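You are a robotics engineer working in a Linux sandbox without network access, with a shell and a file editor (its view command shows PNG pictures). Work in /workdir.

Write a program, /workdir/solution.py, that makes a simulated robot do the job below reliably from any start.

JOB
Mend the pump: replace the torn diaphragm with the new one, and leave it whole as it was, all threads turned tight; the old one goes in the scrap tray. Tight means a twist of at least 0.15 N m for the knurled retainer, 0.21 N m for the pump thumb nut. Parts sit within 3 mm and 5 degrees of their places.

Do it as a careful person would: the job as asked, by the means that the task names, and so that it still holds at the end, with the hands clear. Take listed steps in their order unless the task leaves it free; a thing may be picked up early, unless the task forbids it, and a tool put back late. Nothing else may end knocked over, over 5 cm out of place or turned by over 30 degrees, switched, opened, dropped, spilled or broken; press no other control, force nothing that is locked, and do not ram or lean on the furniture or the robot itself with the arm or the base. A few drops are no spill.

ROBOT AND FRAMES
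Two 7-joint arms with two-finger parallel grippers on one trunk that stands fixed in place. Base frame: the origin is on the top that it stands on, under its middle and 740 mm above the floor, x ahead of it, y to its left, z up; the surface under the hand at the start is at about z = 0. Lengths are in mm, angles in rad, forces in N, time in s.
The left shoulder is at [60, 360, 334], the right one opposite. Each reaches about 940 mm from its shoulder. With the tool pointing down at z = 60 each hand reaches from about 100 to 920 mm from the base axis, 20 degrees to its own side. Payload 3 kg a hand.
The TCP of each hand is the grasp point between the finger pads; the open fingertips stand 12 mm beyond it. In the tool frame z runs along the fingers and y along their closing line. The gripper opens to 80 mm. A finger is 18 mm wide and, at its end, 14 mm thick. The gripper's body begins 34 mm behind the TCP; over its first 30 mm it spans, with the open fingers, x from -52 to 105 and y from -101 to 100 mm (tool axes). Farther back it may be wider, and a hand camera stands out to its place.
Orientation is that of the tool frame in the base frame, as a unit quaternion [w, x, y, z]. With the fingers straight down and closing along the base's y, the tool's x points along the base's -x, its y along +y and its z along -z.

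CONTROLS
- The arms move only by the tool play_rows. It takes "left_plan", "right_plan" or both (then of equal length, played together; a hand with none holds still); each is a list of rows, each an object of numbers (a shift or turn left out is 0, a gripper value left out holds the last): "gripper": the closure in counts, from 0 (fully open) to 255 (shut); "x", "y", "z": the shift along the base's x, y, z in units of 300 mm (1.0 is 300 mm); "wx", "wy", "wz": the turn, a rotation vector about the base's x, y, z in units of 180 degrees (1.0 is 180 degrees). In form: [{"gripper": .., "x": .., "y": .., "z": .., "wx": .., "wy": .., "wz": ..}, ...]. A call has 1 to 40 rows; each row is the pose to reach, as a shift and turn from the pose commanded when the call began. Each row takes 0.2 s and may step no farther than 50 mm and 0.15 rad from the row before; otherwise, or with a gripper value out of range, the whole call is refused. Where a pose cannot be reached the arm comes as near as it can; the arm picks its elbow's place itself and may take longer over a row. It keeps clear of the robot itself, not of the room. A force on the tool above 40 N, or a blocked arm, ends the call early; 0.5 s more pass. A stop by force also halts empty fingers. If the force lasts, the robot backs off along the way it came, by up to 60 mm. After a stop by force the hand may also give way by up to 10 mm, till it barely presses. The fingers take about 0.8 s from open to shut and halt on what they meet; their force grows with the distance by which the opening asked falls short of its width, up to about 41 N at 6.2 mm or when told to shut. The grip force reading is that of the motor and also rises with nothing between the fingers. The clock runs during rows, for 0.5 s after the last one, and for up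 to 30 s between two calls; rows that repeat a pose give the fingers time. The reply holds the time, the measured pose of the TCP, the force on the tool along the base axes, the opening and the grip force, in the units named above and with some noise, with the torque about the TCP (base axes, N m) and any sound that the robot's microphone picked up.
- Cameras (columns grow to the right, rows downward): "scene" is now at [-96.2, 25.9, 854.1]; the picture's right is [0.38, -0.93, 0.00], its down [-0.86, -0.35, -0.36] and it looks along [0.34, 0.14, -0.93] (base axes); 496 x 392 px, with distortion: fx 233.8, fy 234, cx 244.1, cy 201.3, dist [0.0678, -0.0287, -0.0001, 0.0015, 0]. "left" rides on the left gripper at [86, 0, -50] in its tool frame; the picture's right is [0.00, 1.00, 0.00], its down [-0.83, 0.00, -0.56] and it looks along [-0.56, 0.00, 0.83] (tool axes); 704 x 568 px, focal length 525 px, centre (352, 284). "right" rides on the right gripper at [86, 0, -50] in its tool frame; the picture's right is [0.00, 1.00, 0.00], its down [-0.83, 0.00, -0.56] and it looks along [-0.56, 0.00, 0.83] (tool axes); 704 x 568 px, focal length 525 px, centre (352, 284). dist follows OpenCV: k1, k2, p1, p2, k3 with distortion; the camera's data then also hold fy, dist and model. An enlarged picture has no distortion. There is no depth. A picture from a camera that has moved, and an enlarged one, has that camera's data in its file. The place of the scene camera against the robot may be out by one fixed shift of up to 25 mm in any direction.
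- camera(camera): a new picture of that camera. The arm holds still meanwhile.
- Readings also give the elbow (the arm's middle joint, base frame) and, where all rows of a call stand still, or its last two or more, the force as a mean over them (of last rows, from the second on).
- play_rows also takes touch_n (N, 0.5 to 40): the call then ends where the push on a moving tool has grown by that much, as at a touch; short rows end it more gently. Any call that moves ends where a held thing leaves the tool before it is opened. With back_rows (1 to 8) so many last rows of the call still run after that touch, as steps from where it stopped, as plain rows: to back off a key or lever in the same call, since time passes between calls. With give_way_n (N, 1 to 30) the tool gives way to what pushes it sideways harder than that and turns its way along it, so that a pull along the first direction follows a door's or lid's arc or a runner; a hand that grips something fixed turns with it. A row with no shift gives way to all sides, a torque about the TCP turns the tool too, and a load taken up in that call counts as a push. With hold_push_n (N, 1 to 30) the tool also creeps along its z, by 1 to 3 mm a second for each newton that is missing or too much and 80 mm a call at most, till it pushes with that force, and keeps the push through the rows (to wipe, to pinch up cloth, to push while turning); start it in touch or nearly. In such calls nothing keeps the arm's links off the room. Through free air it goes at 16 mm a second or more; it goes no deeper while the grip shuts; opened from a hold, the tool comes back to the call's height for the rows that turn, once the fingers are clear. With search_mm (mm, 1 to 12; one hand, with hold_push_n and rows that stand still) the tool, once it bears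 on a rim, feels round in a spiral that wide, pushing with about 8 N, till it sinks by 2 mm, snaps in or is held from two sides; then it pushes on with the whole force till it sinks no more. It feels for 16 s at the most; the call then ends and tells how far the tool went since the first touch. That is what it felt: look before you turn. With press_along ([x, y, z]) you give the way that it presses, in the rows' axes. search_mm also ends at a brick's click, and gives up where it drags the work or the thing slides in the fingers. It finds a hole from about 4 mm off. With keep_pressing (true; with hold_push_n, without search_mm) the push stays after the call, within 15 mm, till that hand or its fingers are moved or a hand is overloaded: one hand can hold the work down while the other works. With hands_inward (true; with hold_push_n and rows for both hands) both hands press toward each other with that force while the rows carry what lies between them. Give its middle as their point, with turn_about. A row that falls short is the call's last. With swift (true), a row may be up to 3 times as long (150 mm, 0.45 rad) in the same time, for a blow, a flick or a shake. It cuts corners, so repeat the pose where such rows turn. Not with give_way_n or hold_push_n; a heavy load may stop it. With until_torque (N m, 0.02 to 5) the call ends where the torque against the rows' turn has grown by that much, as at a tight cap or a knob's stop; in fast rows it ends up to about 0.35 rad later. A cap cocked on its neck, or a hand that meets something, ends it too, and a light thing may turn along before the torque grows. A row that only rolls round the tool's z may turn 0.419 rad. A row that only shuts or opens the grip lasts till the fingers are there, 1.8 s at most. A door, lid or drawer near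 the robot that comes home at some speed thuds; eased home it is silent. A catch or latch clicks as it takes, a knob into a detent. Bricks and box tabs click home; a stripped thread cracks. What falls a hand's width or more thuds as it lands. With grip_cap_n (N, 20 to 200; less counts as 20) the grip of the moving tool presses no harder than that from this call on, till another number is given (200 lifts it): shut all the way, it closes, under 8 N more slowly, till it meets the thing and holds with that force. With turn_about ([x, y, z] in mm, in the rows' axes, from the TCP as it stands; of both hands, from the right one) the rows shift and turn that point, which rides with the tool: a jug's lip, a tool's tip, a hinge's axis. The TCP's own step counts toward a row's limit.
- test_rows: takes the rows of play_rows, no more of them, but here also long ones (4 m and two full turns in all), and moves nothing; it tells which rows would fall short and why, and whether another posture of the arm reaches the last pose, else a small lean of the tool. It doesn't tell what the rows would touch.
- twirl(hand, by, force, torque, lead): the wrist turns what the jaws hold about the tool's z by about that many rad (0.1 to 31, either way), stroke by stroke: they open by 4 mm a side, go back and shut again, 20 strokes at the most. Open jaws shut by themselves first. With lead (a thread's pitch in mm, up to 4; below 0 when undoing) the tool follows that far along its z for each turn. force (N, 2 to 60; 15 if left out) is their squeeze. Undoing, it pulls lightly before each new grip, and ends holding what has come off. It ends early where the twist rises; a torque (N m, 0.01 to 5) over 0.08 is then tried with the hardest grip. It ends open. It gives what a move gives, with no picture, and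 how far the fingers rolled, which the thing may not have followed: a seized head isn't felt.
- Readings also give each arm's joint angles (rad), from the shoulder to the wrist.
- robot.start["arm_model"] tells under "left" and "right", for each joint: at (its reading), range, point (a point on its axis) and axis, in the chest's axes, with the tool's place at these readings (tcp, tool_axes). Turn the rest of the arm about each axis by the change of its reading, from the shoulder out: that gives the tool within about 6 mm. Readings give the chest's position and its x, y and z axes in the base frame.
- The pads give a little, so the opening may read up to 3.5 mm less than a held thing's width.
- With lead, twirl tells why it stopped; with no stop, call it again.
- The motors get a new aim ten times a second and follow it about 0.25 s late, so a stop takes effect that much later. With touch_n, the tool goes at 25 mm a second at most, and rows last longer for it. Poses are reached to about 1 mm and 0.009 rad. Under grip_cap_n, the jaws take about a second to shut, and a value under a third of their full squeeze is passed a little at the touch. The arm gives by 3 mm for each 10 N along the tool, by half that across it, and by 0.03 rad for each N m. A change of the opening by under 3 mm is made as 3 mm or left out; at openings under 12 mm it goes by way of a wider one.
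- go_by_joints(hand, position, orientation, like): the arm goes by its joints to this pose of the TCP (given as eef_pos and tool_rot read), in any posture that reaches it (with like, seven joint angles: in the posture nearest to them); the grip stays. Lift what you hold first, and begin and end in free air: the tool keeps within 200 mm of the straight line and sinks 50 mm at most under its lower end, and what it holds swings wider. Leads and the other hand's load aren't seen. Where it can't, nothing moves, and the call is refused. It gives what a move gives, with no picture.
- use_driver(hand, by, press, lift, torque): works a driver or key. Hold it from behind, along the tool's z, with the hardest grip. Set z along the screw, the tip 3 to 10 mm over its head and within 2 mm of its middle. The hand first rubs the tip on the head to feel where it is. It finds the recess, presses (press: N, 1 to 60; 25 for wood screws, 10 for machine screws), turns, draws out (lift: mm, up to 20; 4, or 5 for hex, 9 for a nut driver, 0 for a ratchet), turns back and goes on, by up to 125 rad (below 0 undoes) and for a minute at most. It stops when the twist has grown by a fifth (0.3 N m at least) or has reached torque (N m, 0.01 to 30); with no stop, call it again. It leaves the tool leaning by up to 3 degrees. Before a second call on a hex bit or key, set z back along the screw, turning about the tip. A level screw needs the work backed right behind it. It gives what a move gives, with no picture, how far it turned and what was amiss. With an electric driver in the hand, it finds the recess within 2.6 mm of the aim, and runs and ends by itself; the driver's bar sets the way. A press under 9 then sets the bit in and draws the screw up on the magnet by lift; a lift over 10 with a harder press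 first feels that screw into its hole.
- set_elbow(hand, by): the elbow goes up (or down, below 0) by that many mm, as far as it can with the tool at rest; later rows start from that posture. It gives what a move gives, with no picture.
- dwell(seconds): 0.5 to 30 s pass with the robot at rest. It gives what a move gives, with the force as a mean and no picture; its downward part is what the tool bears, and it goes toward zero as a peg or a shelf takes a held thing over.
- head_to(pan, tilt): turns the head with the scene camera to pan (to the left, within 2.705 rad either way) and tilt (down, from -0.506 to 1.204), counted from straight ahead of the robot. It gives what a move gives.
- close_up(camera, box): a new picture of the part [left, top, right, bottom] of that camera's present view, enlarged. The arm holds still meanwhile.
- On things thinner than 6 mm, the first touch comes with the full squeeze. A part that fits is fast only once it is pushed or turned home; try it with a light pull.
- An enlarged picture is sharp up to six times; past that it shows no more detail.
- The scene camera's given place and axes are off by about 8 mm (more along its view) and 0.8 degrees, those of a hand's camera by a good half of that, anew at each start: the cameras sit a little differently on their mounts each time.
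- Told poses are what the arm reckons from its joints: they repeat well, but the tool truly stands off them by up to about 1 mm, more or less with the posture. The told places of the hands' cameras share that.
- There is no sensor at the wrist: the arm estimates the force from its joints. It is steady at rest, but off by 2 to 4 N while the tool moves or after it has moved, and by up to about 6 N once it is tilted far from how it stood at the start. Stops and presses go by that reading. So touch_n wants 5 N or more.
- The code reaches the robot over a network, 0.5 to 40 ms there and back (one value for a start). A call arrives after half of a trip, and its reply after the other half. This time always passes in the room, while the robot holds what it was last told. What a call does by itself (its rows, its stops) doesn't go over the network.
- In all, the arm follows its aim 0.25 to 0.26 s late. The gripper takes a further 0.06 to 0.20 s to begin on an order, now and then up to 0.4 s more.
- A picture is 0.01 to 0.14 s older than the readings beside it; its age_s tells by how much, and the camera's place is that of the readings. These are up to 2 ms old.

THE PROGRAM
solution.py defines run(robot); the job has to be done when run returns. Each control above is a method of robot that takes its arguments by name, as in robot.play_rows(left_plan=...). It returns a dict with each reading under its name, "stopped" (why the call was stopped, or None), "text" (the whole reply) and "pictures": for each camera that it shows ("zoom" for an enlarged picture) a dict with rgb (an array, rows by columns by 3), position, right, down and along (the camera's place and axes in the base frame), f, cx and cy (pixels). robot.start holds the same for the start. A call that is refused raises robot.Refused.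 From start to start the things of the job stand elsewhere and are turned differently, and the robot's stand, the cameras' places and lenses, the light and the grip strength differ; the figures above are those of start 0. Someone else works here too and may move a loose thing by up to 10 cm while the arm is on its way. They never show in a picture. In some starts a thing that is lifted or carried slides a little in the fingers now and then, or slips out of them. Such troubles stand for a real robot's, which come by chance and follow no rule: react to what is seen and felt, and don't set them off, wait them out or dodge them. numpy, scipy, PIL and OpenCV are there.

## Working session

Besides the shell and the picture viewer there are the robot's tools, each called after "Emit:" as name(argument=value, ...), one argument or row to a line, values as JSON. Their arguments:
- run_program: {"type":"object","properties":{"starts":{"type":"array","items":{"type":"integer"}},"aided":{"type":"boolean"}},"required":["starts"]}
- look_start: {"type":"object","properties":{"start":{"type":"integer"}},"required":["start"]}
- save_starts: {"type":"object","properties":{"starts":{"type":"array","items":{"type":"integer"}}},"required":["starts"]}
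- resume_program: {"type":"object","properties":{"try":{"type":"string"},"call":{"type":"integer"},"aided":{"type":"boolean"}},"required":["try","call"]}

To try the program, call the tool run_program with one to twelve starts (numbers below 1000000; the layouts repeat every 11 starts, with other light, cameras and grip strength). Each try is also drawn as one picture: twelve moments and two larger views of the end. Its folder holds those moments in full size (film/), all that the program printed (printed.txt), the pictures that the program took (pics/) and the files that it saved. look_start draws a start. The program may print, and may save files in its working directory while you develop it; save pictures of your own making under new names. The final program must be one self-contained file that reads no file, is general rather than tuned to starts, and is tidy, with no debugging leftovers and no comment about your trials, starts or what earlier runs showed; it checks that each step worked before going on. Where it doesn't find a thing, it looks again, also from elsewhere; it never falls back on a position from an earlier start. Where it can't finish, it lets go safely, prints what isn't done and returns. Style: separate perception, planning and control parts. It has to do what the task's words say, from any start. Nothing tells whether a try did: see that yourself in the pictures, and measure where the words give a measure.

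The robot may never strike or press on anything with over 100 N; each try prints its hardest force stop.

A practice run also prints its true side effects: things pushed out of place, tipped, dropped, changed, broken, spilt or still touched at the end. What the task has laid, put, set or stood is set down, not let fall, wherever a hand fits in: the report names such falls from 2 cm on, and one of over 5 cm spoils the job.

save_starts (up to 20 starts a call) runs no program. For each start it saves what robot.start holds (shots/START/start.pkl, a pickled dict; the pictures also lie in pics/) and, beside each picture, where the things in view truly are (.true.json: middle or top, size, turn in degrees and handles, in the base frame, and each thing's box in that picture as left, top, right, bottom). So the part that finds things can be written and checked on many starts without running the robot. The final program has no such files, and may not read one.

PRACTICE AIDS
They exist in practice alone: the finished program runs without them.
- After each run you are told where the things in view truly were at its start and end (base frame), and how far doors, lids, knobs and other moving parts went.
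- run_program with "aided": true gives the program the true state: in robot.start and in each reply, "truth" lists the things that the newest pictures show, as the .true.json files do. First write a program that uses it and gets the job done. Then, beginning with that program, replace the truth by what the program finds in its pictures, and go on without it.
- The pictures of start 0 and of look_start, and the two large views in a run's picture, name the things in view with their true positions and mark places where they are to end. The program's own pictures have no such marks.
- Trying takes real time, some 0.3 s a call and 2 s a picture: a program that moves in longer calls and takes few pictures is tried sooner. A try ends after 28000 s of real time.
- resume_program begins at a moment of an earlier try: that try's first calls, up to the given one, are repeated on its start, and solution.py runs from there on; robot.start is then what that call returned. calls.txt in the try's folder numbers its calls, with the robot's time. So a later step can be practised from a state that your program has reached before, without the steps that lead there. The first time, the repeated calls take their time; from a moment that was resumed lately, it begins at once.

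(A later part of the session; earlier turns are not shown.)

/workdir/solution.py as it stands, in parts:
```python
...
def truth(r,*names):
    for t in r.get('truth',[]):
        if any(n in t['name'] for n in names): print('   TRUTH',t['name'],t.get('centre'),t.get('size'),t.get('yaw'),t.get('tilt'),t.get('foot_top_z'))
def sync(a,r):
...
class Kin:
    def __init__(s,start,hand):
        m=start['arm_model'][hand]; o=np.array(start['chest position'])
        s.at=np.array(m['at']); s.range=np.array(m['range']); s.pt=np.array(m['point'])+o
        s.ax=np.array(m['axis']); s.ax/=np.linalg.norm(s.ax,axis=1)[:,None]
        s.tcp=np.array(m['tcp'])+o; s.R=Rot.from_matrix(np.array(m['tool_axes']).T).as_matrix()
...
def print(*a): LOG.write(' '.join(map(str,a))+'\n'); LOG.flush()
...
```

Emit:
run_program(
  starts=[13,14,16,17,18,19,20,21],
  aided=true,
)

```text
start 13: the program ran to its end; ended at 141 s after 124 calls; force stops 0; side effects: none; picture: runs/022_start13/film.png
truly, at the start (base frame, mm): pump body middle [176.0, 100.0, 71.0], turned -60.0 degrees; new diaphragm middle [217.0, 489.0, 22.0], turned -105.0 degrees; chamber plate middle [154.0, 139.0, 90.0], turned -60.0 degrees; valve plate middle [154.0, 139.0, 102.0], turned -60.0 degrees; head gasket middle [154.0, 139.0, 109.0], turned -60.0 degrees; pump head middle [145.0, 134.0, 121.0], turned -60.0 degrees; pump thumb nut middle [132.0, 177.0, 139.0], turned -60.0 degrees; pump thumb nut middle [175.0, 101.0, 139.0], turned -60.0 degrees; pump leaflet middle [480.0, 223.0, 133.0], turned -79.0 degrees; green hose plug middle [460.0, 692.0, 15.0], turned -179.0 degrees; green hose plug middle [498.0, 692.0, 15.0], turned 0.0 degrees; blue hose plug middle [426.0,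 692.0, 15.0], turned -179.0 degrees; blue hose plug middle [388.0, 692.0, 15.0], turned -177.0 degrees; red hose plug middle [354.0, 692.0, 15.0], turned -180.0 degrees; red hose plug middle [316.0, 692.0, 15.0], turned 0.0 degrees; yellow hose plug middle [282.0, 692.0, 15.0], turned -178.0 degrees
truly, at the end (base frame, mm): pump body middle [176.0, 100.0, 71.0], turned -60.0 degrees; new diaphragm middle [472.0, -135.0, 2.0], turned -113.0 degrees; chamber plate middle [154.0, 139.0, 90.0], turned -60.0 degrees; valve plate middle [154.0, 139.0, 102.0], turned -60.0 degrees; head gasket middle [154.0, 139.0, 109.0], turned -60.0 degrees; pump head middle [145.0, 134.0, 121.0], turned -60.0 degrees; pump thumb nut middle [132.0, 177.0, 139.0], turned -60.0 degrees; pump thumb nut middle [175.0, 101.0, 139.0], turned -60.0 degrees; soft goods tote middle [362.0, -390.0, 45.0], turned -90.0 degrees; scrap tray middle [136.0, -129.0, 18.0], turned -119.0 degrees; pump leaflet middle [480.0, 223.0, 133.0], turned -79.0 degrees; red hose plug middle [316.0, 692.0, 15.0], turned 0.0 degrees; red hose plug middle [354.0, 692.0, 15.0], turned -180.0 degrees; yellow hose plug middle [282.0, 692.0, 15.0], turned -178.0 degrees; blue hose plug middle [388.0, 692.0, 15.0], turned -177.0 degrees; blue hose plug middle [426.0, 692.0, 15.0], turned -179.0 degrees

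start 14: the program ran to its end; ended at 144 s after 126 calls; force stops 0; side effects: none; picture: runs/022_start14/film.png
truly, at the start (base frame, mm): pump body middle [226.0, 144.0, 71.0], turned -47.0 degrees; new diaphragm middle [234.0, 503.0, 22.0], turned -76.0 degrees; chamber plate middle [195.0, 177.0, 90.0], turned -47.0 degrees; valve plate middle [195.0, 177.0, 102.0], turned -47.0 degrees; head gasket middle [195.0, 177.0, 109.0], turned -47.0 degrees; pump head middle [188.0, 170.0, 121.0], turned -47.0 degrees; pump thumb nut middle [165.0, 209.0, 139.0], turned -47.0 degrees; pump thumb nut middle [225.0, 145.0, 139.0], turned -47.0 degrees; pump scrap top [129.0, -132.0, 4.0], turned -97.0 degrees; pump leaflet middle [505.0, 194.0, 133.0], turned -94.0 degrees; blue hose plug middle [426.0, 692.0, 15.0], turned -179.0 degrees; blue hose plug middle [388.0, 692.0, 15.0], turned -177.0 degrees; green hose plug middle [460.0, 692.0, 15.0], turned -179.0 degrees; spares board middle [190.0, 534.0, 14.0], turned -76.0 degrees; green hose plug middle [498.0, 692.0, 15.0], turned 0.0 degrees
truly, at the end (base frame, mm): pump body middle [226.0, 144.0, 71.0], turned -47.0 degrees; new diaphragm middle [471.0, -134.0, 2.0], turned -26.0 degrees; chamber plate middle [195.0, 177.0, 90.0], turned -47.0 degrees; valve plate middle [195.0, 177.0, 102.0], turned -47.0 degrees; head gasket middle [195.0, 177.0, 109.0], turned -47.0 degrees; pump head middle [188.0, 170.0, 121.0], turned -47.0 degrees; pump thumb nut middle [165.0, 209.0, 139.0], turned -47.0 degrees; pump thumb nut middle [225.0, 145.0, 139.0], turned -47.0 degrees; pump scrap top [129.0, -132.0, 4.0], turned -97.0 degrees; soft goods tote middle [362.0, -390.0, 45.0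], turned -90.0 degrees; pump leaflet middle [505.0, 194.0, 133.0], turned -94.0 degrees; scrap tray middle [129.0, -132.0, 18.0], turned -97.0 degrees; spares board middle [190.0, 534.0, 14.0], turned -76.0 degrees; sensor hose board middle [362.0, 766.0, 4.0], turned -90.0 degrees

start 16: the program ran to its end; ended at 141 s after 126 calls; force stops 0; side effects: none; picture: runs/022_start16/film.png
truly, at the start (base frame, mm): pump body middle [161.0, 175.0, 71.0], turned -106.0 degrees; new diaphragm middle [232.0, 508.0, 22.0], turned -86.0 degrees; chamber plate middle [173.0, 218.0, 90.0], turned -106.0 degrees; valve plate middle [173.0, 218.0, 102.0], turned -106.0 degrees; head gasket middle [173.0, 218.0, 109.0], turned -106.0 degrees; pump head middle [164.0, 221.0, 121.0], turned -106.0 degrees; pump thumb nut middle [186.0, 260.0, 139.0], turned -106.0 degrees; pump thumb nut middle [161.0, 176.0, 139.0], turned -106.0 degrees; pump scrap top [144.0, -67.0, 4.0], turned -100.0 degrees; pump leaflet middle [443.0, 269.0, 133.0], turned -84.0 degrees; blue hose plug middle [388.0, 742.0, 15.0], turned -177.0 degrees; red hose plug middle [354.0, 742.0, 15.0], turned -180.0 degrees; blue hose plug middle [426.0, 742.0, 15.0], turned -179.0 degrees; red hose plug middle [316.0, 742.0, 15.0], turned 0.0 degrees
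truly, at the end (base frame, mm): pump body middle [161.0, 175.0, 71.0], turned -106.0 degrees; new diaphragm middle [470.0, -136.0, 2.0], turned -34.0 degrees; chamber plate middle [173.0, 218.0, 90.0], turned -106.0 degrees; valve plate middle [173.0, 218.0, 102.0], turned -106.0 degrees; head gasket middle [173.0, 218.0, 109.0], turned -106.0 degrees; pump head middle [164.0, 221.0, 121.0], turned -106.0 degrees; pump thumb nut middle [186.0, 260.0, 139.0], turned -106.0 degrees; pump thumb nut middle [161.0, 176.0, 139.0], turned -106.0 degrees; pump scrap top [144.0, -67.0, 4.0], turned -100.0 degrees; teal t-shirt middle [351.0, -345.0, 36.0], its own corners (two of the hem, then the upper outer ends) [[354.0, -424.0, 5.0], [348.0, -352.0, 5.0], [451.0, -299.0, 5.0], [273.0, -398.0, 5.0]], the middle of its top edge [377.0, -262.0, 9.0], 20% lying open; soft goods tote middle [361.0, -350.0, 45.0], turned -92.0 degrees; scrap tray middle [144.0, -67.0, 18.0], turned -100.0 degrees; red hose plug middle [354.0, 742.0, 15.0], turned -180.0 degrees; blue hose plug middle [388.0, 742.0, 15.0], turned -177.0 degrees; blue hose plug middle [426.0, 742.0, 15.0], turned -179.0 degrees; spares board middle [194.0, 546.0, 14.0], turned -86.0 degrees

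start 17: the program ran to its end; ended at 144 s after 126 calls; force stops 0; side effects: none; picture: runs/022_start17/film.png
truly, at the start (base frame, mm): pump body middle [206.0, 155.0, 71.0], turned -52.0 degrees; new diaphragm middle [210.0, 470.0, 22.0], turned -110.0 degrees; chamber plate middle [178.0, 190.0, 90.0], turned -52.0 degrees; valve plate middle [178.0, 190.0, 102.0], turned -52.0 degrees; head gasket middle [178.0, 190.0, 109.0], turned -52.0 degrees; pump head middle [170.0, 184.0, 121.0], turned -52.0 degrees; pump thumb nut middle [151.0, 224.0, 139.0], turned -52.0 degrees; pump thumb nut middle [205.0, 155.0, 139.0], turned -52.0 degrees; pump leaflet middle [485.0, 188.0, 133.0], turned -86.0 degrees
truly, at the end (base frame, mm): pump body middle [206.0, 155.0, 71.0], turned -52.0 degrees; new diaphragm middle [470.0, -136.0, 2.0], turned -55.0 degrees; chamber plate middle [178.0, 190.0, 90.0], turned -52.0 degrees; valve plate middle [178.0, 190.0, 102.0], turned -52.0 degrees; head gasket middle [178.0, 190.0, 109.0], turned -52.0 degrees; pump head middle [170.0, 184.0, 121.0], turned -52.0 degrees; pump thumb nut middle [151.0, 224.0, 139.0], turned -52.0 degrees; pump thumb nut middle [205.0, 155.0, 139.0], turned -52.0 degrees; teal t-shirt middle [353.0, -387.0, 36.0], its own corners (two of the hem, then the upper outer ends) [[357.0, -466.0, 5.0], [349.0, -394.0, 5.0], [451.0, -338.0, 5.0], [276.0, -442.0, 5.0]], the middle of its top edge [376.0, -303.0, 9.0], 20% lying open; soft goods tote middle [362.0, -390.0, 45.0], turned -90.0 degrees; pump leaflet middle [485.0, 188.0, 133.0], turned -86.0 degrees; scrap tray middle [140.0, -116.0, 18.0], turned -93.0 degrees; red hose plug middle [316.0, 692.0, 15.0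], turned 0.0 degrees; red hose plug middle [354.0, 692.0, 15.0], turned -180.0 degrees; yellow hose plug middle [282.0, 692.0, 15.0], turned -178.0 degrees; blue hose plug middle [388.0, 692.0, 15.0], turned -177.0 degrees

start 18: the program ran to its end; ended at 131 s after 120 calls; force stops 0; side effects: none; picture: runs/022_start18/film.png
truly, at the start (base frame, mm): pump body middle [147.0, 150.0, 71.0], turned -99.0 degrees; chamber plate middle [154.0, 195.0, 90.0], turned -99.0 degrees; head gasket middle [154.0, 195.0, 109.0], turned -99.0 degrees; pump head middle [144.0, 196.0, 121.0], turned -99.0 degrees; pump thumb nut middle [160.0, 238.0, 139.0], turned -99.0 degrees; pump thumb nut middle [147.0, 151.0, 139.0], turned -99.0 degrees; pump scrap top [155.0, -106.0, 4.0], turned -70.0 degrees; pump leaflet middle [505.0, 159.0, 133.0], turned -84.0 degrees; blue hose plug middle [426.0, 692.0, 15.0], turned -179.0 degrees; green hose plug middle [460.0, 692.0, 15.0], turned -179.0 degrees; blue hose plug middle [388.0, 692.0, 15.0], turned -177.0 degrees; green hose plug middle [498.0, 692.0, 15.0], turned 0.0 degrees; red hose plug middle [354.0, 692.0, 15.0], turned -180.0 degrees; red hose plug middle [316.0, 692.0, 15.0], turned 0.0 degrees; yellow hose plug middle [282.0, 692.0, 15.0], turned -178.0 degrees; sensor hose board middle [362.0, 766.0, 4.0], turned -90.0 degrees
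truly, at the end (base frame, mm): pump body middle [147.0, 150.0, 71.0], turned -99.0 degrees; new diaphragm middle [470.0, -135.0, 2.0], turned -54.0 degrees; chamber plate middle [154.0, 195.0, 90.0], turned -99.0 degrees; head gasket middle [154.0, 195.0, 109.0], turned -99.0 degrees; pump head middle [144.0, 196.0, 121.0], turned -99.0 degrees; pump thumb nut middle [160.0, 238.0, 139.0], turned -99.0 degrees; pump thumb nut middle [147.0, 151.0, 139.0], turned -99.0 degrees; pump scrap top [155.0, -106.0, 4.0], turned -70.0 degrees; teal t-shirt middle [353.0, -387.0, 36.0], its own corners (two of the hem, then the upper outer ends) [[357.0, -466.0, 5.0], [349.0, -394.0, 5.0], [451.0, -338.0, 5.0], [276.0, -442.0, 5.0]], the middle of its top edge [376.0, -303.0, 9.0], 20% lying open; soft goods tote middle [362.0, -390.0, 45.0], turned -90.0 degrees; pump leaflet middle [506.0, 160.0, 133.0], turned -83.0 degrees; scrap tray middle [155.0, -106.0, 18.0], turned -70.0 degrees; sensor hose board middle [362.0, 766.0, 4.0], turned -90.0 degrees; green hose plug middle [498.0, 692.0, 15.0], turned 0.0 degrees

start 19: the program ran to its end; ended at 145 s after 126 calls; force stops 0; side effects: none; picture: runs/022_start19/film.png
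truly, at the start (base frame, mm): pump body middle [235.0, 79.0, 71.0], turned -83.0 degrees; new diaphragm middle [208.0, 511.0, 22.0], turned -66.0 degrees; chamber plate middle [229.0, 124.0, 90.0], turned -83.0 degrees; head gasket middle [229.0, 124.0, 109.0], turned -83.0 degrees; pump head middle [219.0, 122.0, 121.0], turned -83.0 degrees; pump thumb nut middle [224.0, 167.0, 139.0], turned -83.0 degrees; pump thumb nut middle [235.0, 80.0, 139.0], turned -83.0 degrees; pump scrap top [127.0, -140.0, 4.0], turned -90.0 degrees; pump leaflet middle [498.0, 214.0, 133.0], turned -78.0 degrees
truly, at the end (base frame, mm): pump body middle [235.0, 79.0, 71.0], turned -83.0 degrees; new diaphragm middle [469.0, -135.0, 2.0], turned -22.0 degrees; chamber plate middle [229.0, 124.0, 90.0], turned -83.0 degrees; head gasket middle [229.0, 124.0, 109.0], turned -83.0 degrees; pump head middle [219.0, 122.0, 121.0], turned -83.0 degrees; pump thumb nut middle [224.0, 167.0, 139.0], turned -83.0 degrees; pump thumb nut middle [235.0, 80.0, 139.0], turned -83.0 degrees; pump scrap top [127.0, -140.0, 4.0], turned -90.0 degrees; teal t-shirt middle [353.0, -387.0, 36.0], its own corners (two of the hem, then the upper outer ends) [[357.0, -466.0, 5.0], [349.0, -394.0, 5.0], [451.0, -338.0, 5.0], [276.0, -442.0, 5.0]], the middle of its top edge [376.0, -303.0, 9.0], 20% lying open; soft goods tote middle [362.0, -390.0, 45.0], turned -90.0 degrees; pump leaflet middle [498.0, 214.0, 133.0], turned -78.0 degrees; scrap tray middle [127.0, -140.0, 18.0], turned -90.0 degrees; red hose plug middle [316.0, 692.0, 15.0], turned 0.0 degrees; red hose plug middle [354.0, 692.0, 15.0], turned -180.0 degrees; yellow hose plug middle [282.0, 692.0, 15.0], turned -178.0 degrees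; blue hose plug middle [388.0, 692.0, 15.0], turned -177.0 degrees

start 20: the program ran to its end; ended at 138 s after 126 calls; force stops 0; side effects: none; picture: runs/022_start20/film.png
truly, at the start (base frame, mm): pump body middle [187.0, 120.0, 71.0], turned -120.0 degrees; new diaphragm middle [221.0, 490.0, 22.0], turned -97.0 degrees; chamber plate middle [210.0, 159.0, 90.0], turned -120.0 degrees; valve plate middle [210.0, 159.0, 102.0], turned -120.0 degrees; head gasket middle [210.0, 159.0, 109.0], turned -120.0 degrees; pump head middle [201.0, 164.0, 121.0], turned -120.0 degrees; pump thumb nut middle [232.0, 197.0, 139.0], turned -120.0 degrees; pump thumb nut middle [188.0, 120.0, 139.0], turned -120.0 degrees; pump leaflet middle [498.0, 192.0, 133.0], turned -87.0 degrees; spares board middle [191.0, 534.0, 14.0], turned -97.0 degrees; yellow hose plug middle [282.0, 692.0, 15.0], turned -178.0 degrees; red hose plug middle [316.0, 692.0, 15.0], turned 0.0 degrees; yellow hose plug middle [244.0, 692.0, 15.0], turned -179.0 degrees; red hose plug middle [354.0, 692.0, 15.0], turned -180.0 degrees; blue hose plug middle [388.0, 692.0, 15.0], turned -177.0 degrees
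truly, at the end (base frame, mm): pump body middle [187.0, 120.0, 71.0], turned -120.0 degrees; new diaphragm middle [470.0, -136.0, 2.0], turned -46.0 degrees; chamber plate middle [210.0, 159.0, 90.0], turned -120.0 degrees; valve plate middle [210.0, 159.0, 102.0], turned -120.0 degrees; head gasket middle [210.0, 159.0, 109.0], turned -120.0 degrees; pump head middle [201.0, 164.0, 121.0], turned -120.0 degrees; pump thumb nut middle [232.0, 197.0, 139.0], turned -120.0 degrees; pump thumb nut middle [188.0, 120.0, 139.0], turned -120.0 degrees; soft goods tote middle [362.0, -390.0, 45.0], turned -90.0 degrees; pump leaflet middle [498.0, 192.0, 133.0], turned -87.0 degrees; scrap tray middle [151.0, -109.0, 18.0], turned -106.0 degrees; red hose plug middle [316.0, 692.0, 15.0], turned 0.0 degrees; red hose plug middle [354.0, 692.0, 15.0], turned -180.0 degrees; yellow hose plug middle [282.0, 692.0, 15.0], turned -178.0 degrees; blue hose plug middle [388.0, 692.0, 15.0], turned -177.0 degrees; yellow hose plug middle [244.0, 692.0, 15.0], turned -179.0 degrees

start 21: the program ran to its end; ended at 133 s after 123 calls; force stops 0; side effects: none; picture: runs/022_start21/film.png
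truly, at the start (base frame, mm): pump body middle [207.0, 282.0, 71.0], turned -95.0 degrees; new diaphragm middle [159.0, 479.0, 22.0], turned -108.0 degrees; chamber plate middle [211.0, 327.0, 90.0], turned -95.0 degrees; valve plate middle [211.0, 327.0, 102.0], turned -95.0 degrees; head gasket middle [211.0, 327.0, 109.0], turned -95.0 degrees; pump head middle [201.0, 328.0, 121.0], turned -95.0 degrees; pump thumb nut middle [215.0, 371.0, 139.0], turned -95.0 degrees; pump thumb nut middle [207.0, 283.0, 139.0], turned -95.0 degrees; pump scrap top [153.0, -134.0, 4.0], turned -98.0 degrees; pump leaflet middle [457.0, 220.0, 133.0], turned -93.0 degrees; yellow hose plug middle [244.0, 692.0, 15.0], turned -179.0 degrees; yellow hose middle [262.0, 783.0, 11.0]; yellow hose plug middle [282.0, 692.0, 15.0], turned -178.0 degrees; red hose plug middle [316.0, 692.0, 15.0], turned 0.0 degrees; red hose middle [335.0, 784.0, 11.0]; red hose plug middle [354.0, 692.0, 15.0], turned -180.0 degrees
truly, at the end (base frame, mm): pump body middle [207.0, 282.0, 71.0], turned -95.0 degrees; new diaphragm middle [361.0, -130.0, 2.0], turned -77.0 degrees; chamber plate middle [211.0, 327.0, 90.0], turned -95.0 degrees; valve plate middle [211.0, 327.0, 102.0], turned -95.0 degrees; head gasket middle [211.0, 327.0, 109.0], turned -95.0 degrees; pump head middle [201.0, 328.0, 121.0], turned -95.0 degrees; pump thumb nut middle [215.0, 371.0, 139.0], turned -95.0 degrees; pump thumb nut middle [207.0, 283.0, 139.0], turned -95.0 degrees; pump scrap top [153.0, -134.0, 4.0], turned -98.0 degrees; scrap tray middle [153.0, -134.0, 18.0], turned -98.0 degrees; teal t-shirt middle [353.0, -387.0, 36.0], its own corners (two of the hem, then the upper outer ends) [[357.0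, -466.0, 5.0], [349.0, -394.0, 5.0], [451.0, -338.0, 5.0], [276.0, -442.0, 5.0]], the middle of its top edge [376.0, -303.0, 9.0], 20% lying open; soft goods tote middle [362.0, -390.0, 45.0], turned -90.0 degrees; pump leaflet middle [457.0, 220.0, 133.0], turned -93.0 degrees; sensor hose board middle [362.0, 766.0, 4.0], turned -90.0 degrees; green hose plug middle [498.0, 692.0, 15.0], turned 0.0 degrees; spares board middle [138.0, 528.0, 14.0], turned -108.0 degrees
```

```bash
cd /workdir; for s in 13 14 16 17 18 19 20 21; do echo == $s; grep -e MOVED -e ABORT -e stopped -e 'out of' -e 'fall short' runs/022_start$s/log.txt | grep -v '^move' | uniq | cut -c1-230;  grep -e '   open' runs/022_start$s/log.txt | awk '{printf "%s ",$2}'; echo; done
```

```text
== 13
  t 124.1 [383.9, -131.0, 169.9] yaw 91.5 F [0.4, -0.7, 0.0] T [0.09, 0.0, 0.04] open 39.8 0.0 stopped in row 5 (right hand): the held thing left the tool; the commanded pose is now the measured one ['heard: thud']
  t 136.9 [469.4, -134.9, 25.1] yaw 91.5 F [0.7, -1.2, 1.0] T [0.04, -0.05, -0.05] open 39.8 0.0 stopped in row 4 (right hand): the held thing left the tool; the commanded pose is now the measured one []
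49.9 49.9 49.9 49.9 49.9 49.9 49.9 49.9 49.9 49.9 49.9 49.9 49.9 49.9 39.8 49.9 49.9 49.9 40.0 
== 14
50.0 50.0 50.0 50.0 49.7 49.7 49.7 49.7 49.7 49.7 49.7 49.7 50.0 50.0 50.0 50.0 49.7 49.7 49.7 49.7 
== 16
50.2 50.2 50.2 50.2 50.2 50.2 50.2 50.2 50.2 50.2 50.2 50.2 50.2 50.2 50.2 50.2 50.2 50.2 50.2 50.2 
== 17
49.8 49.8 49.8 49.8 49.8 49.8 49.8 49.8 49.8 49.8 49.8 49.8 49.8 49.8 49.8 49.8 49.8 49.8 49.8 49.8 
== 18
MOVED in descent [ 340. -120.] [366. -74.]
50.1 50.1 50.1 50.1 50.1 50.1 50.1 50.1 50.1 50.1 50.1 50.1 50.1 50.1 50.1 50.1 
== 19
50.5 50.5 50.5 50.5 50.0 50.0 50.0 50.0 50.0 50.0 50.0 50.0 50.5 50.5 50.5 50.5 50.0 50.0 50.0 50.0 
== 20
50.4 50.4 50.4 50.4 50.6 50.6 50.6 50.6 50.6 50.6 50.6 50.6 50.6 50.6 50.6 50.6 50.6 50.6 50.6 50.6 
== 21
  t 108.1 [479.6, -135.4, 24.8] yaw 91.6 F [-1.9, 2.1, -0.6] T [-0.16, -0.24, 0.01] open 40.2 0.0 stopped in row 4 (right hand): the held thing left the tool; the commanded pose is now the measured one []
  t 131.5 [360.3, -130.6, 110.3] yaw 91.6 F [-1.5, -1.1, -0.7] T [0.13, -0.25, 0.04] open 39.8 0.1 stopped in row 4 (right hand): the held thing left the tool; the commanded pose is now the measured one []
49.9 49.9 49.9 49.9 49.9 49.9 49.9 49.9 49.9 49.9 49.9 39.8 49.9 49.9 49.9 49.9 49.9 39.8 
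```

```bash
cd /workdir
mkdir -p src && cat > src/a_geom.py <<'E'
"""Replace the diaphragm of the pump and put the pump together again.

Lengths are in mm, angles in rad.  A pose is a 4 x 4 matrix, in the base frame unless said
otherwise.  The file runs from geometry and the parts' shapes through perception, planning and
control to the job itself.
"""
from dataclasses import dataclass, field

import cv2
import numpy as np
from scipy.spatial.transform import Rotation


class Trouble(Exception):
    """A step did not work."""


class Dropped(Trouble):
    """The held part left the fingers."""


# --------------------------------------------------------------------------------------------
# Geometry
# --------------------------------------------------------------------------------------------

def frame(position=(0, 0, 0), rotation=(0, 0, 0)):
    """The pose with this position and this rotation vector."""
    pose = np.eye(4)
    pose[:3, :3] = cv2.Rodrigues(np.array(rotation, float))[0]
    pose[:3, 3] = position
    return pose


def level(xy, z=0.0, yaw=0.0):
    """The pose of a thing that stands level."""
    return frame((xy[0], xy[1], z), (0, 0, yaw))


def shifted(pose, shift):
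    return frame(shift) @ pose


def raised(pose, by):
    return shifted(pose, (0, 0, by))


def at_height(pose, z):
    return raised(pose, z - pose[2, 3])


def carry(pose, points):
    """Points given in a pose's own frame, in the frame that holds the pose."""
    return np.asarray(points, float) @ pose[:3, :3].T + pose[:3, 3]


def inverse(pose):
    return np.linalg.inv(pose)


def turn_between(start, end):
    """The rotation vector that takes one pose's axes to the other's."""
    return Rotation.from_matrix(end[:3, :3] @ start[:3, :3].T).as_rotvec()


def place_of(pose):
    return pose[:2, 3].copy()


def yaw_of(pose):
    return float(np.arctan2(pose[1, 0], pose[0, 0]))


def tilt_of(pose):
    return float(np.arccos(min(1.0, abs(pose[2, 2]))))


def heading(yaw):
    return np.array([np.cos(yaw), np.sin(yaw)])


def bearing(vector):
    return float(np.arctan2(vector[1], vector[0]))


def distance(a, b):
    return float(np.linalg.norm(np.subtract(a, b)))


def wrapped(angle, around=0.0, period=2 * np.pi):
    """The equal angle that lies nearest to `around`."""
    return (angle - around + period / 2) % period - period / 2 + around


def box(x0, x1, y0, y1):
    return np.array([(x0, y0), (x1, y0), (x1, y1), (x0, y1)], float)


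def circle(radius, x=0.0, y=0.0, corners=48):
    angles = np.linspace(0, 2 * np.pi, corners, endpoint=False)
    return np.c_[x + radius * np.cos(angles), y + radius * np.sin(angles)]


def rounded(length, width, radius, facets=3):
    """A rectangle whose corners are rounded in a few facets."""
    signs = ((1, 1), (-1, 1), (-1, -1), (1, -1))
    return np.array([np.multiply(sign, (length / 2 - radius, width / 2 - radius))
                     + radius * heading((quarter + facet / facets) * np.pi / 2)
                     for quarter, sign in enumerate(signs) for facet in range(facets + 1)])


E
cat > src/b_parts.py <<'E'
# --------------------------------------------------------------------------------------------
# Shapes of the things, each with its origin in the middle of its underside
# --------------------------------------------------------------------------------------------

@dataclass
class Solid:
    """An upright convex prism; without `edges` it only hides what lies behind it."""
    outline: np.ndarray
    foot: float
    top: float
    edges: bool = True

    def hides(self, points, eye):
        """Which points cannot be seen from the eye because this solid is in between."""
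        sides = np.roll(self.outline, -1, 0) - self.outline
        normals = np.c_[sides[:, 1], -sides[:, 0], np.zeros(len(sides))]
        normals /= np.linalg.norm(normals, axis=1)[:, None]
        limits = np.r_[(normals[:, :2] * self.outline).sum(1), self.top, -self.foot] - 0.15
        normals = np.vstack([normals, (0, 0, 1), (0, 0, -1)])
        room = limits - points @ normals.T
        speed = (eye - points) @ normals.T
        when = room / np.where(np.abs(speed) < 1e-9, 1e-9, speed)
        enters = np.where(speed < 0, when, 0).max(1)
        leaves = np.where(speed >= 0, when, 1).min(1)
        return enters < leaves


class Shape:
    """Solids, and flat outlines on them, sampled as points along their edges."""

    def __init__(self, solids, marks=(), spacing=2.0):
        self.solids, self.marks = list(solids), list(marks)
        lines = [(solid.outline, z) for solid in self.solids if solid.edges
                 for z in (solid.top, solid.foot)] + self.marks
        samples = [self._sample(outline, z, spacing) for outline, z in lines]
        self.points, self.tangents = (np.vstack(part) for part in zip(*samples))
        self.top = self.solids[0].top

    @staticmethod
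    def _sample(outline, z, spacing):
        sides = np.roll(outline, -1, 0) - outline
        lengths = np.linalg.norm(sides, axis=1)
        count = max(16, int(lengths.sum() / spacing))
        along = (np.arange(count) + 0.5) * lengths.sum() / count
        side = np.searchsorted(np.cumsum(lengths), along)
        tangents = sides[side] / lengths[side, None]
        points = outline[side] + tangents * (along - (np.cumsum(lengths) - lengths)[side])[:, None]
        return np.c_[points, np.full(count, z)], np.c_[tangents, np.zeros(count)]

    def edges_seen_from(self, eye):
        hidden = np.any([solid.hides(self.points, eye) for solid in self.solids], axis=0)
        return self.points[~hidden], self.tangents[~hidden]


E
cat > src/c_percept.py <<'E'
# --------------------------------------------------------------------------------------------
# Perception
# --------------------------------------------------------------------------------------------

class Eye:
    """A hand camera; `mount` is how it truly sits against its told place."""

    def __init__(self):
        self.mount = np.eye(4)


class View:
    """One picture of a hand camera, with the tool's pose and opening at that time."""

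    def __init__(self, picture, eye, tool, opening):
        self.eye, self.tool = eye, tool
        self.rgb = np.asarray(picture["rgb"], np.float32)
        self.tones = cv2.GaussianBlur(np.log(self.rgb + 16), (0, 0), 0.9)
        self.focal = picture["f"]
        self.centre = np.array([picture["cx"], picture["cy"]]) - 0.5
        axes = np.c_[picture["right"], picture["down"], picture["along"]]
        self.told = frame(picture["position"], Rotation.from_matrix(axes).as_rotvec())
        self.open = self._beside_fingers(opening)

    @property
    def camera(self):
        return self.told @ self.eye.mount

    def _beside_fingers(self, opening):
        """The pixels that the fingers do not cover."""
        mask = np.zeros(self.rgb.shape[:2], np.uint8)
        mask[3:-3, 3:-3] = 1
        calibrated = not np.array_equal(self.eye.mount, np.eye(4))
        slack = 1.0 if calibrated else 6.0
        finger = np.array([(x * (9 + slack), opening / 2 + y, z) for x in (-1, 1) for y, z in
                           ((-slack, 12 + slack), (14 + slack, 12 + slack), (24 + slack, -8),
                            (48, -30), (-slack, -30))])
        for side in (1, -1):
            pixels = self.project(carry(self.tool, finger * (1, side, 1)))
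            cv2.fillConvexPoly(mask, cv2.convexHull(pixels.round().astype(np.int32)), 0)
        return mask

    def project(self, points, camera=None):
        local = carry(inverse(self.camera if camera is None else camera), points)
        return self.centre + self.focal * local[..., :2] / np.maximum(local[..., 2:], 1.0)

    def sample(self, image, pixels):
        grid = np.atleast_2d(pixels[..., 0]), np.atleast_2d(pixels[..., 1])
        values = cv2.remap(image, *(g.astype(np.float32) for g in grid), cv2.INTER_LINEAR)
        return values.reshape(pixels.shape[:-1] + image.shape[2:])

    def shows(self, pixels):
        return self.sample(self.open, pixels) > 0

    def pixels_per_mm(self, point):
        return self.focal / distance(point, self.camera[:3, 3])

    def edges(self, shape, pose):
        """The edge points of a shape that this picture can show, and their tangents."""
        points, tangents = shape.edges_seen_from(carry(inverse(pose), self.camera[:3, 3]))
        inside = self.shows(self.project(carry(pose, points)))
        return points[inside], tangents[inside]


@dataclass
class Match:
    """Edge points of a shape, each with the line in a picture on which it was found."""
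    view: View
    points: np.ndarray
    normals: np.ndarray
    offsets: np.ndarray
    expected: int

    def errors(self, pose, mount):
        pixels = self.view.project(carry(pose, self.points), self.view.told @ mount)
        return (pixels * self.normals).sum(1) - self.offsets


@dataclass
class Sighting:
    """Where a shape was seen; `support` is the share of its edges that the picture bears out."""
    pose: np.ndarray
    support: float
    match: Match


def match_edges(view, shape, pose, reach):
    """Look across each edge of the shape, up to `reach` pixels, for an edge in the picture."""
    points, tangents = view.edges(shape, pose)
    if len(points) < 12:
        return Match(view, np.zeros((0, 3)), np.zeros((0, 2)), np.zeros(0), 1)
    pixels = view.project(carry(pose, points))
    along = view.project(carry(pose, points + 0.1 * tangents)) - pixels
    along /= np.linalg.norm(along, axis=1)[:, None]
    normals = np.c_[along[:, 1], -along[:, 0]]
    steps = np.arange(-np.ceil(reach) - 1.5, np.ceil(reach) + 1.6, 0.5)
    line = pixels[:, None] + steps[None, :, None] * normals[:, None]
    profile = np.mean([view.sample(view.tones, line + k * along[:, None]) for k in (-1, 0, 1)], 0)
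    slope = np.linalg.norm(profile[:, 2:] - profile[:, :-2], axis=2)
    before, here, after, steps = slope[:, :-2], slope[:, 1:-1], slope[:, 2:], steps[2:-2]
    peak = (here >= before) & (here > after) & (here > 0.035)
    worth = peak * np.sqrt(here) * np.exp(-(steps / reach) ** 2)
    rows, best = np.arange(len(points)), worth.argmax(1)
    before, here, after = before[rows, best], here[rows, best], after[rows, best]
    shift = steps[best] + 0.25 * (after - before) / np.maximum(2 * here - before - after, 1e-6)
    found = peak[rows, best] & view.shows(pixels + shift[:, None] * normals)
    offsets = (pixels * normals).sum(1) + shift
    return Match(view, points[found], normals[found], offsets[found], len(points))


def adjust(errors, spread, tolerance):
    """Robust least squares for parameters that are zero within `spread`; 0 holds one fixed."""
    spread = np.array(spread, float)
    basis = np.diag(spread)[spread > 0]
    x = np.zeros(len(basis))
    for _ in range(4):
        now = errors(x @ basis)
        jacobian = np.array([errors((x + 1e-3 * e) @ basis) - now for e in np.eye(len(x))]).T / 1e-3
        weights = 1 / (1 + (now / tolerance) ** 2) ** 2
        x -= np.linalg.solve(jacobian.T @ (weights[:, None] * jacobian) + np.eye(len(x)),
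                             jacobian.T @ (weights * now) + x)
    return x @ basis


def fit(view, shape, pose, spread, slack):
    """Move a shape that lies within `slack` mm of its picture onto it."""
    widest = max(2.0, slack * view.pixels_per_mm(pose[:3, 3]))
    start = pose
    for reach in np.geomspace(widest, 1.5, 5):
        match = match_edges(view, shape, pose, reach)
        if len(match.points) < 12:
            return Sighting(start, 0.0, match)
        step = adjust(lambda x: match.errors(pose @ frame(x[:3], x[3:]), view.eye.mount),
                      spread, max(0.8, reach / 2))
        pose = pose @ frame(step[:3], step[3:])
    near = np.abs(match.errors(pose, view.eye.mount)) < 1.0
    return Sighting(pose, near.sum() / match.expected, match)


def edge_directions(view, centre, half, cell):
    """Edge strength in eight directions, on a level square of cells around a point."""
    ticks = np.arange(-half, half + 1) * cell
    x, y = np.meshgrid(centre[0] + ticks, centre[1] + ticks)
    pixels = view.project(np.dstack([x, y, np.full_like(x, centre[2])]))
    blur = max(0.3, 0.4 * cell * view.pixels_per_mm(centre))
    plan = view.sample(cv2.GaussianBlur(view.tones, (0, 0), blur), pixels)
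    dx, dy = (cv2.Sobel(plan, cv2.CV_32F, *d, scale=0.125) for d in ((1, 0), (0, 1)))
    cos2, sin2 = (dx * dx - dy * dy).sum(2), 2 * (dx * dy).sum(2)
    strength = np.hypot(cos2, sin2) ** 0.5
    strength = strength ** 2 / (strength ** 2 + 0.06 ** 2)
    strength *= cv2.erode(view.shows(pixels).astype(np.uint8), np.ones((3, 3)))
    angle = np.arctan2(sin2, cos2) / 2
    return [cv2.GaussianBlur(strength * np.cos(angle - k * np.pi / 8) ** 8, (0, 0), 0.8)
            for k in range(8)]


def scan(view, shape, pose, radius, turns, cell):
    """Slide a shape, at each of some turns, over the picture; gives the best score and pose."""
    eye, centre = view.camera[:3, 3], carry(pose, (0, 0, shape.top))
    span = int(np.ceil(radius / cell))
    templates = []
    for turn in turns:
        turned = pose @ frame(rotation=(0, 0, turn))
        points, tangents = shape.edges_seen_from(carry(inverse(turned), eye))
        stride = max(1, len(points) // 120)
        rays = carry(turned, points[::stride]) - eye
        spots = eye[:2] + rays[:, :2] * ((centre[2] - eye[2]) / rays[:, 2:]) - centre[:2]
        tangents = tangents[::stride] @ turned[:3, :3].T
        directions = np.round(np.arctan2(tangents[:, 0], -tangents[:, 1]) * 8 / np.pi) % 8
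        templates.append((turned, np.round(spots / cell).astype(int), directions.astype(int)))
    margin = min(400, max(np.abs(spots).max() for _, spots, _ in templates))
    fields = edge_directions(view, centre, span + margin, cell)
    best = (0.0, pose)
    for turned, spots, directions in templates:
        total = np.zeros((2 * span + 1, 2 * span + 1), np.float32)
        for (i, j), direction in zip(spots + margin, directions):
            if 0 <= min(i, j) and max(i, j) <= 2 * margin:
                total += fields[direction][j:j + 2 * span + 1, i:i + 2 * span + 1]
        j, i = np.unravel_index(total.argmax(), total.shape)
        if total[j, i] / len(spots) > best[0]:
            shift = (cell * (i - span), cell * (j - span), 0)
            best = (float(total[j, i]) / len(spots), shifted(turned, shift))
    return best


def calibrate(sightings, shape, spread):
    """Find how a camera sits from several views of one thing; gives that thing's pose."""
    views = [sighting.match.view for sighting in sightings]
    matches = [sighting.match for sighting in sightings]
    eye, pose = views[0].eye, sightings[0].pose
    unknown = np.r_[spread, (3.0,) * 3, (0.008,) * 3]
    mount = np.r_[eye.mount[:3, 3], turn_between(np.eye(4), eye.mount)]
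    for tolerance in (300, 10, 1.5, 0.8, 0.8):
        if tolerance < 1:
            matches = [match_edges(view, shape, pose, 2.5) for view in views]

        def errors(x):
            moved, seat = pose @ frame(x[:3], x[3:6]), frame(x[6:9], x[9:])
            return np.concatenate([match.errors(moved, seat) for match in matches])

        step = adjust(lambda x: errors(x + np.r_[np.zeros(6), mount]), unknown, tolerance)
        pose, mount = pose @ frame(step[:3], step[3:6]), mount + step[6:]
        eye.mount = frame(mount[:3], mount[3:])
    return pose


E
cat > dev/off.py <<'E'
import pickle, glob, sys, json, time
for f in ('a_geom','b_parts','c_percept'): exec(open('/workdir/src/%s.py'%f).read())
np.set_printoptions(suppress=True,precision=2,linewidth=200)
CAM=np.eye(4); CAM[:3,:3]=np.c_[[0,1,0],[-0.8277,0,-0.5611],[-0.5611,0,0.8277]]; CAM[:3,3]=[86,0,-50]
def load(f,eye,opening=80):
    p,r=pickle.load(open(f,'rb')) if f.endswith('.pkl') else (dict(json.load(open(f[:-4]+'.json')),rgb=cv2.imread(f)[:,:,::-1]),{})
    told=np.eye(4); told[:3,:3]=np.c_[p['right'],p['down'],p['along']]; told[:3,3]=p['position']
    v=View(p,eye,told@inverse(CAM),opening); v.truth={t['name']:t for t in r.get('truth',[])}; return v
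def tp(t): return level(t['centre'],t['foot_top_z'][0],np.radians(t['yaw']))
def draw(v,shape,pose,m=None,scale=1,crop=None):
    im=np.ascontiguousarray(v.rgb[:,:,::-1]).astype(np.uint8); im[v.open==0]//=2
    im=cv2.resize(im,None,fx=scale,fy=scale,interpolation=cv2.INTER_CUBIC)
    pts,_=v.edges(shape,pose); px=v.project(carry(pose,pts))
    for p in px: cv2.circle(im,tuple(((p+.5)*scale*16-8).astype(int).tolist()),12,(0,0,255),-1,cv2.LINE_AA,4)
    if m is not None and len(m.points):
        ok=np.abs(m.errors(pose,v.eye.mount))<1
        for p in v.project(carry(pose,m.points[ok])): cv2.circle(im,tuple(((p+.5)*scale*16-8).astype(int).tolist()),14,(0,255,0),-1,cv2.LINE_AA,4)
    return np.ascontiguousarray(im[::-1,::-1])
def sheet(ims,cols,out='/tmp/a.png',sc=1):
    ims=[cv2.resize(i,None,fx=sc,fy=sc,interpolation=cv2.INTER_AREA) for i in ims]
    h=max(i.shape[0] for i in ims); w=max(i.shape[1] for i in ims); W=np.zeros((h*((len(ims)+cols-1)//cols),w*cols,3),np.uint8)
    for k,i in enumerate(ims): W[k//cols*h:k//cols*h+i.shape[0],k%cols*w:k%cols*w+i.shape[1]]=i
    cv2.imwrite(out,W)
def ps(p): return '%s yaw %.2f rp %s'%(p[:3,3],np.degrees(yaw_of(p)),np.degrees(p[2,:2]))
def rect(v,pose,z,hx,hy,res):
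    x,y=np.meshgrid(np.arange(-hx,hx,1/res),np.arange(hy,-hy,-1/res))
    return np.ascontiguousarray(v.sample(v.rgb,v.project(carry(pose,np.dstack([x,y,x*0+z]))))[:,:,::-1]).astype(np.uint8)
E
cat > /tmp/t1.py <<'E'
exec(open('/workdir/dev/off.py').read())
p,r=pickle.load(open('/workdir/runs/012_start8/full_h.pkl','rb')); print({k:v for k,v in p.items() if k!='rgb'})
eye=Eye()
nuts=[Solid(circle(14.3,x),131,148) for x in(-44,44)]
S=Shape([Solid(rounded(112,50,12),111,131)]+nuts,[(circle(5.2,x),148) for x in (-44,44)])
ss=[]
for n in ('cal0','cal1','full_h','full_t'):
    v=load('/workdir/runs/012_start8/%s.pkl'%n,eye); g=level((229,124),0,np.radians(-83)); t=time.time()
    sc,p=scan(v,S,g,15,np.radians([-4,-2,0,2,4]),1.0); s=fit(v,S,p,(5,5,5,0,0,.05),2.5); ss.append(s); print(n,round(sc,2),ps(p),'|',ps(s.pose),round(s.support,2),round(time.time()-t,2), v.tool[:3,3],np.degrees(yaw_of(v.tool)))
P=calibrate(ss[:3],S,(10,10,0,0,0,.1)); print(ps(P),eye.mount[:3,3],np.degrees(turn_between(np.eye(4),eye.mount)))
ims=[]
for s in ss:
    v=s.match.view; q=fit(v,S,P,(5,5,5,0,0,.05),1); print(ps(q.pose),q.support); ims.append(draw(v,S,q.pose,q.match))
sheet(ims,2)
E
python3 /tmp/t1.py
```

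```text
{'position': array([239.1,  38.4, 275.2]), 'right': array([-0.99, -0.12, -0.  ]), 'down': array([-0.1 ,  0.82,  0.56]), 'along': array([-0.06,  0.56, -0.83]), 'f': 525.3, 'cx': 352.0, 'cy': 284.0, 'age_s': 0.117}
cal0 0.53 [232. 126.   0.] yaw -83.00 rp [0. 0.] | [229.98 125.51   4.21] yaw -83.12 rp [0. 0.] 0.63 0.08 [228.85 124.17 230.32] -151.83812682819953
cal1 0.57 [224. 127.   0.] yaw -83.00 rp [0. 0.] | [226.74 125.51   4.6 ] yaw -83.04 rp [0. 0.] 0.8 0.05 [229.16 124.15 230.19] -14.175434464464525
full_h 0.57 [228. 130.   0.] yaw -83.00 rp [0. 0.] | [228.32 127.63   3.37] yaw -82.88 rp [0. 0.] 0.52 0.06 [228.95 123.95 225.43] -83.13117789468635
full_t 0.61 [228. 129.   0.] yaw -83.00 rp [0. 0.] | [228.4  128.55   3.53] yaw -82.86 rp [0. 0.] 0.71 0.05 [223.43 166.71 240.97] -83.21789169099142
[228.23 124.74   4.21] yaw -82.67 rp [0. 0.] [ 0.68 -2.   -0.72] [-0.15 -0.07 -0.35]
[228.33 124.98   3.95] yaw -82.78 rp [0. 0.] 0.6838905775075987
[228.3  124.75   4.41] yaw -82.65 rp [0. 0.] 0.790273556231003
[228.39 124.32   4.4 ] yaw -82.38 rp [0. 0.] 0.6337579617834395
[228.3 125.4   4.8] yaw -82.64 rp [0. 0.] 0.43911439114391143
```

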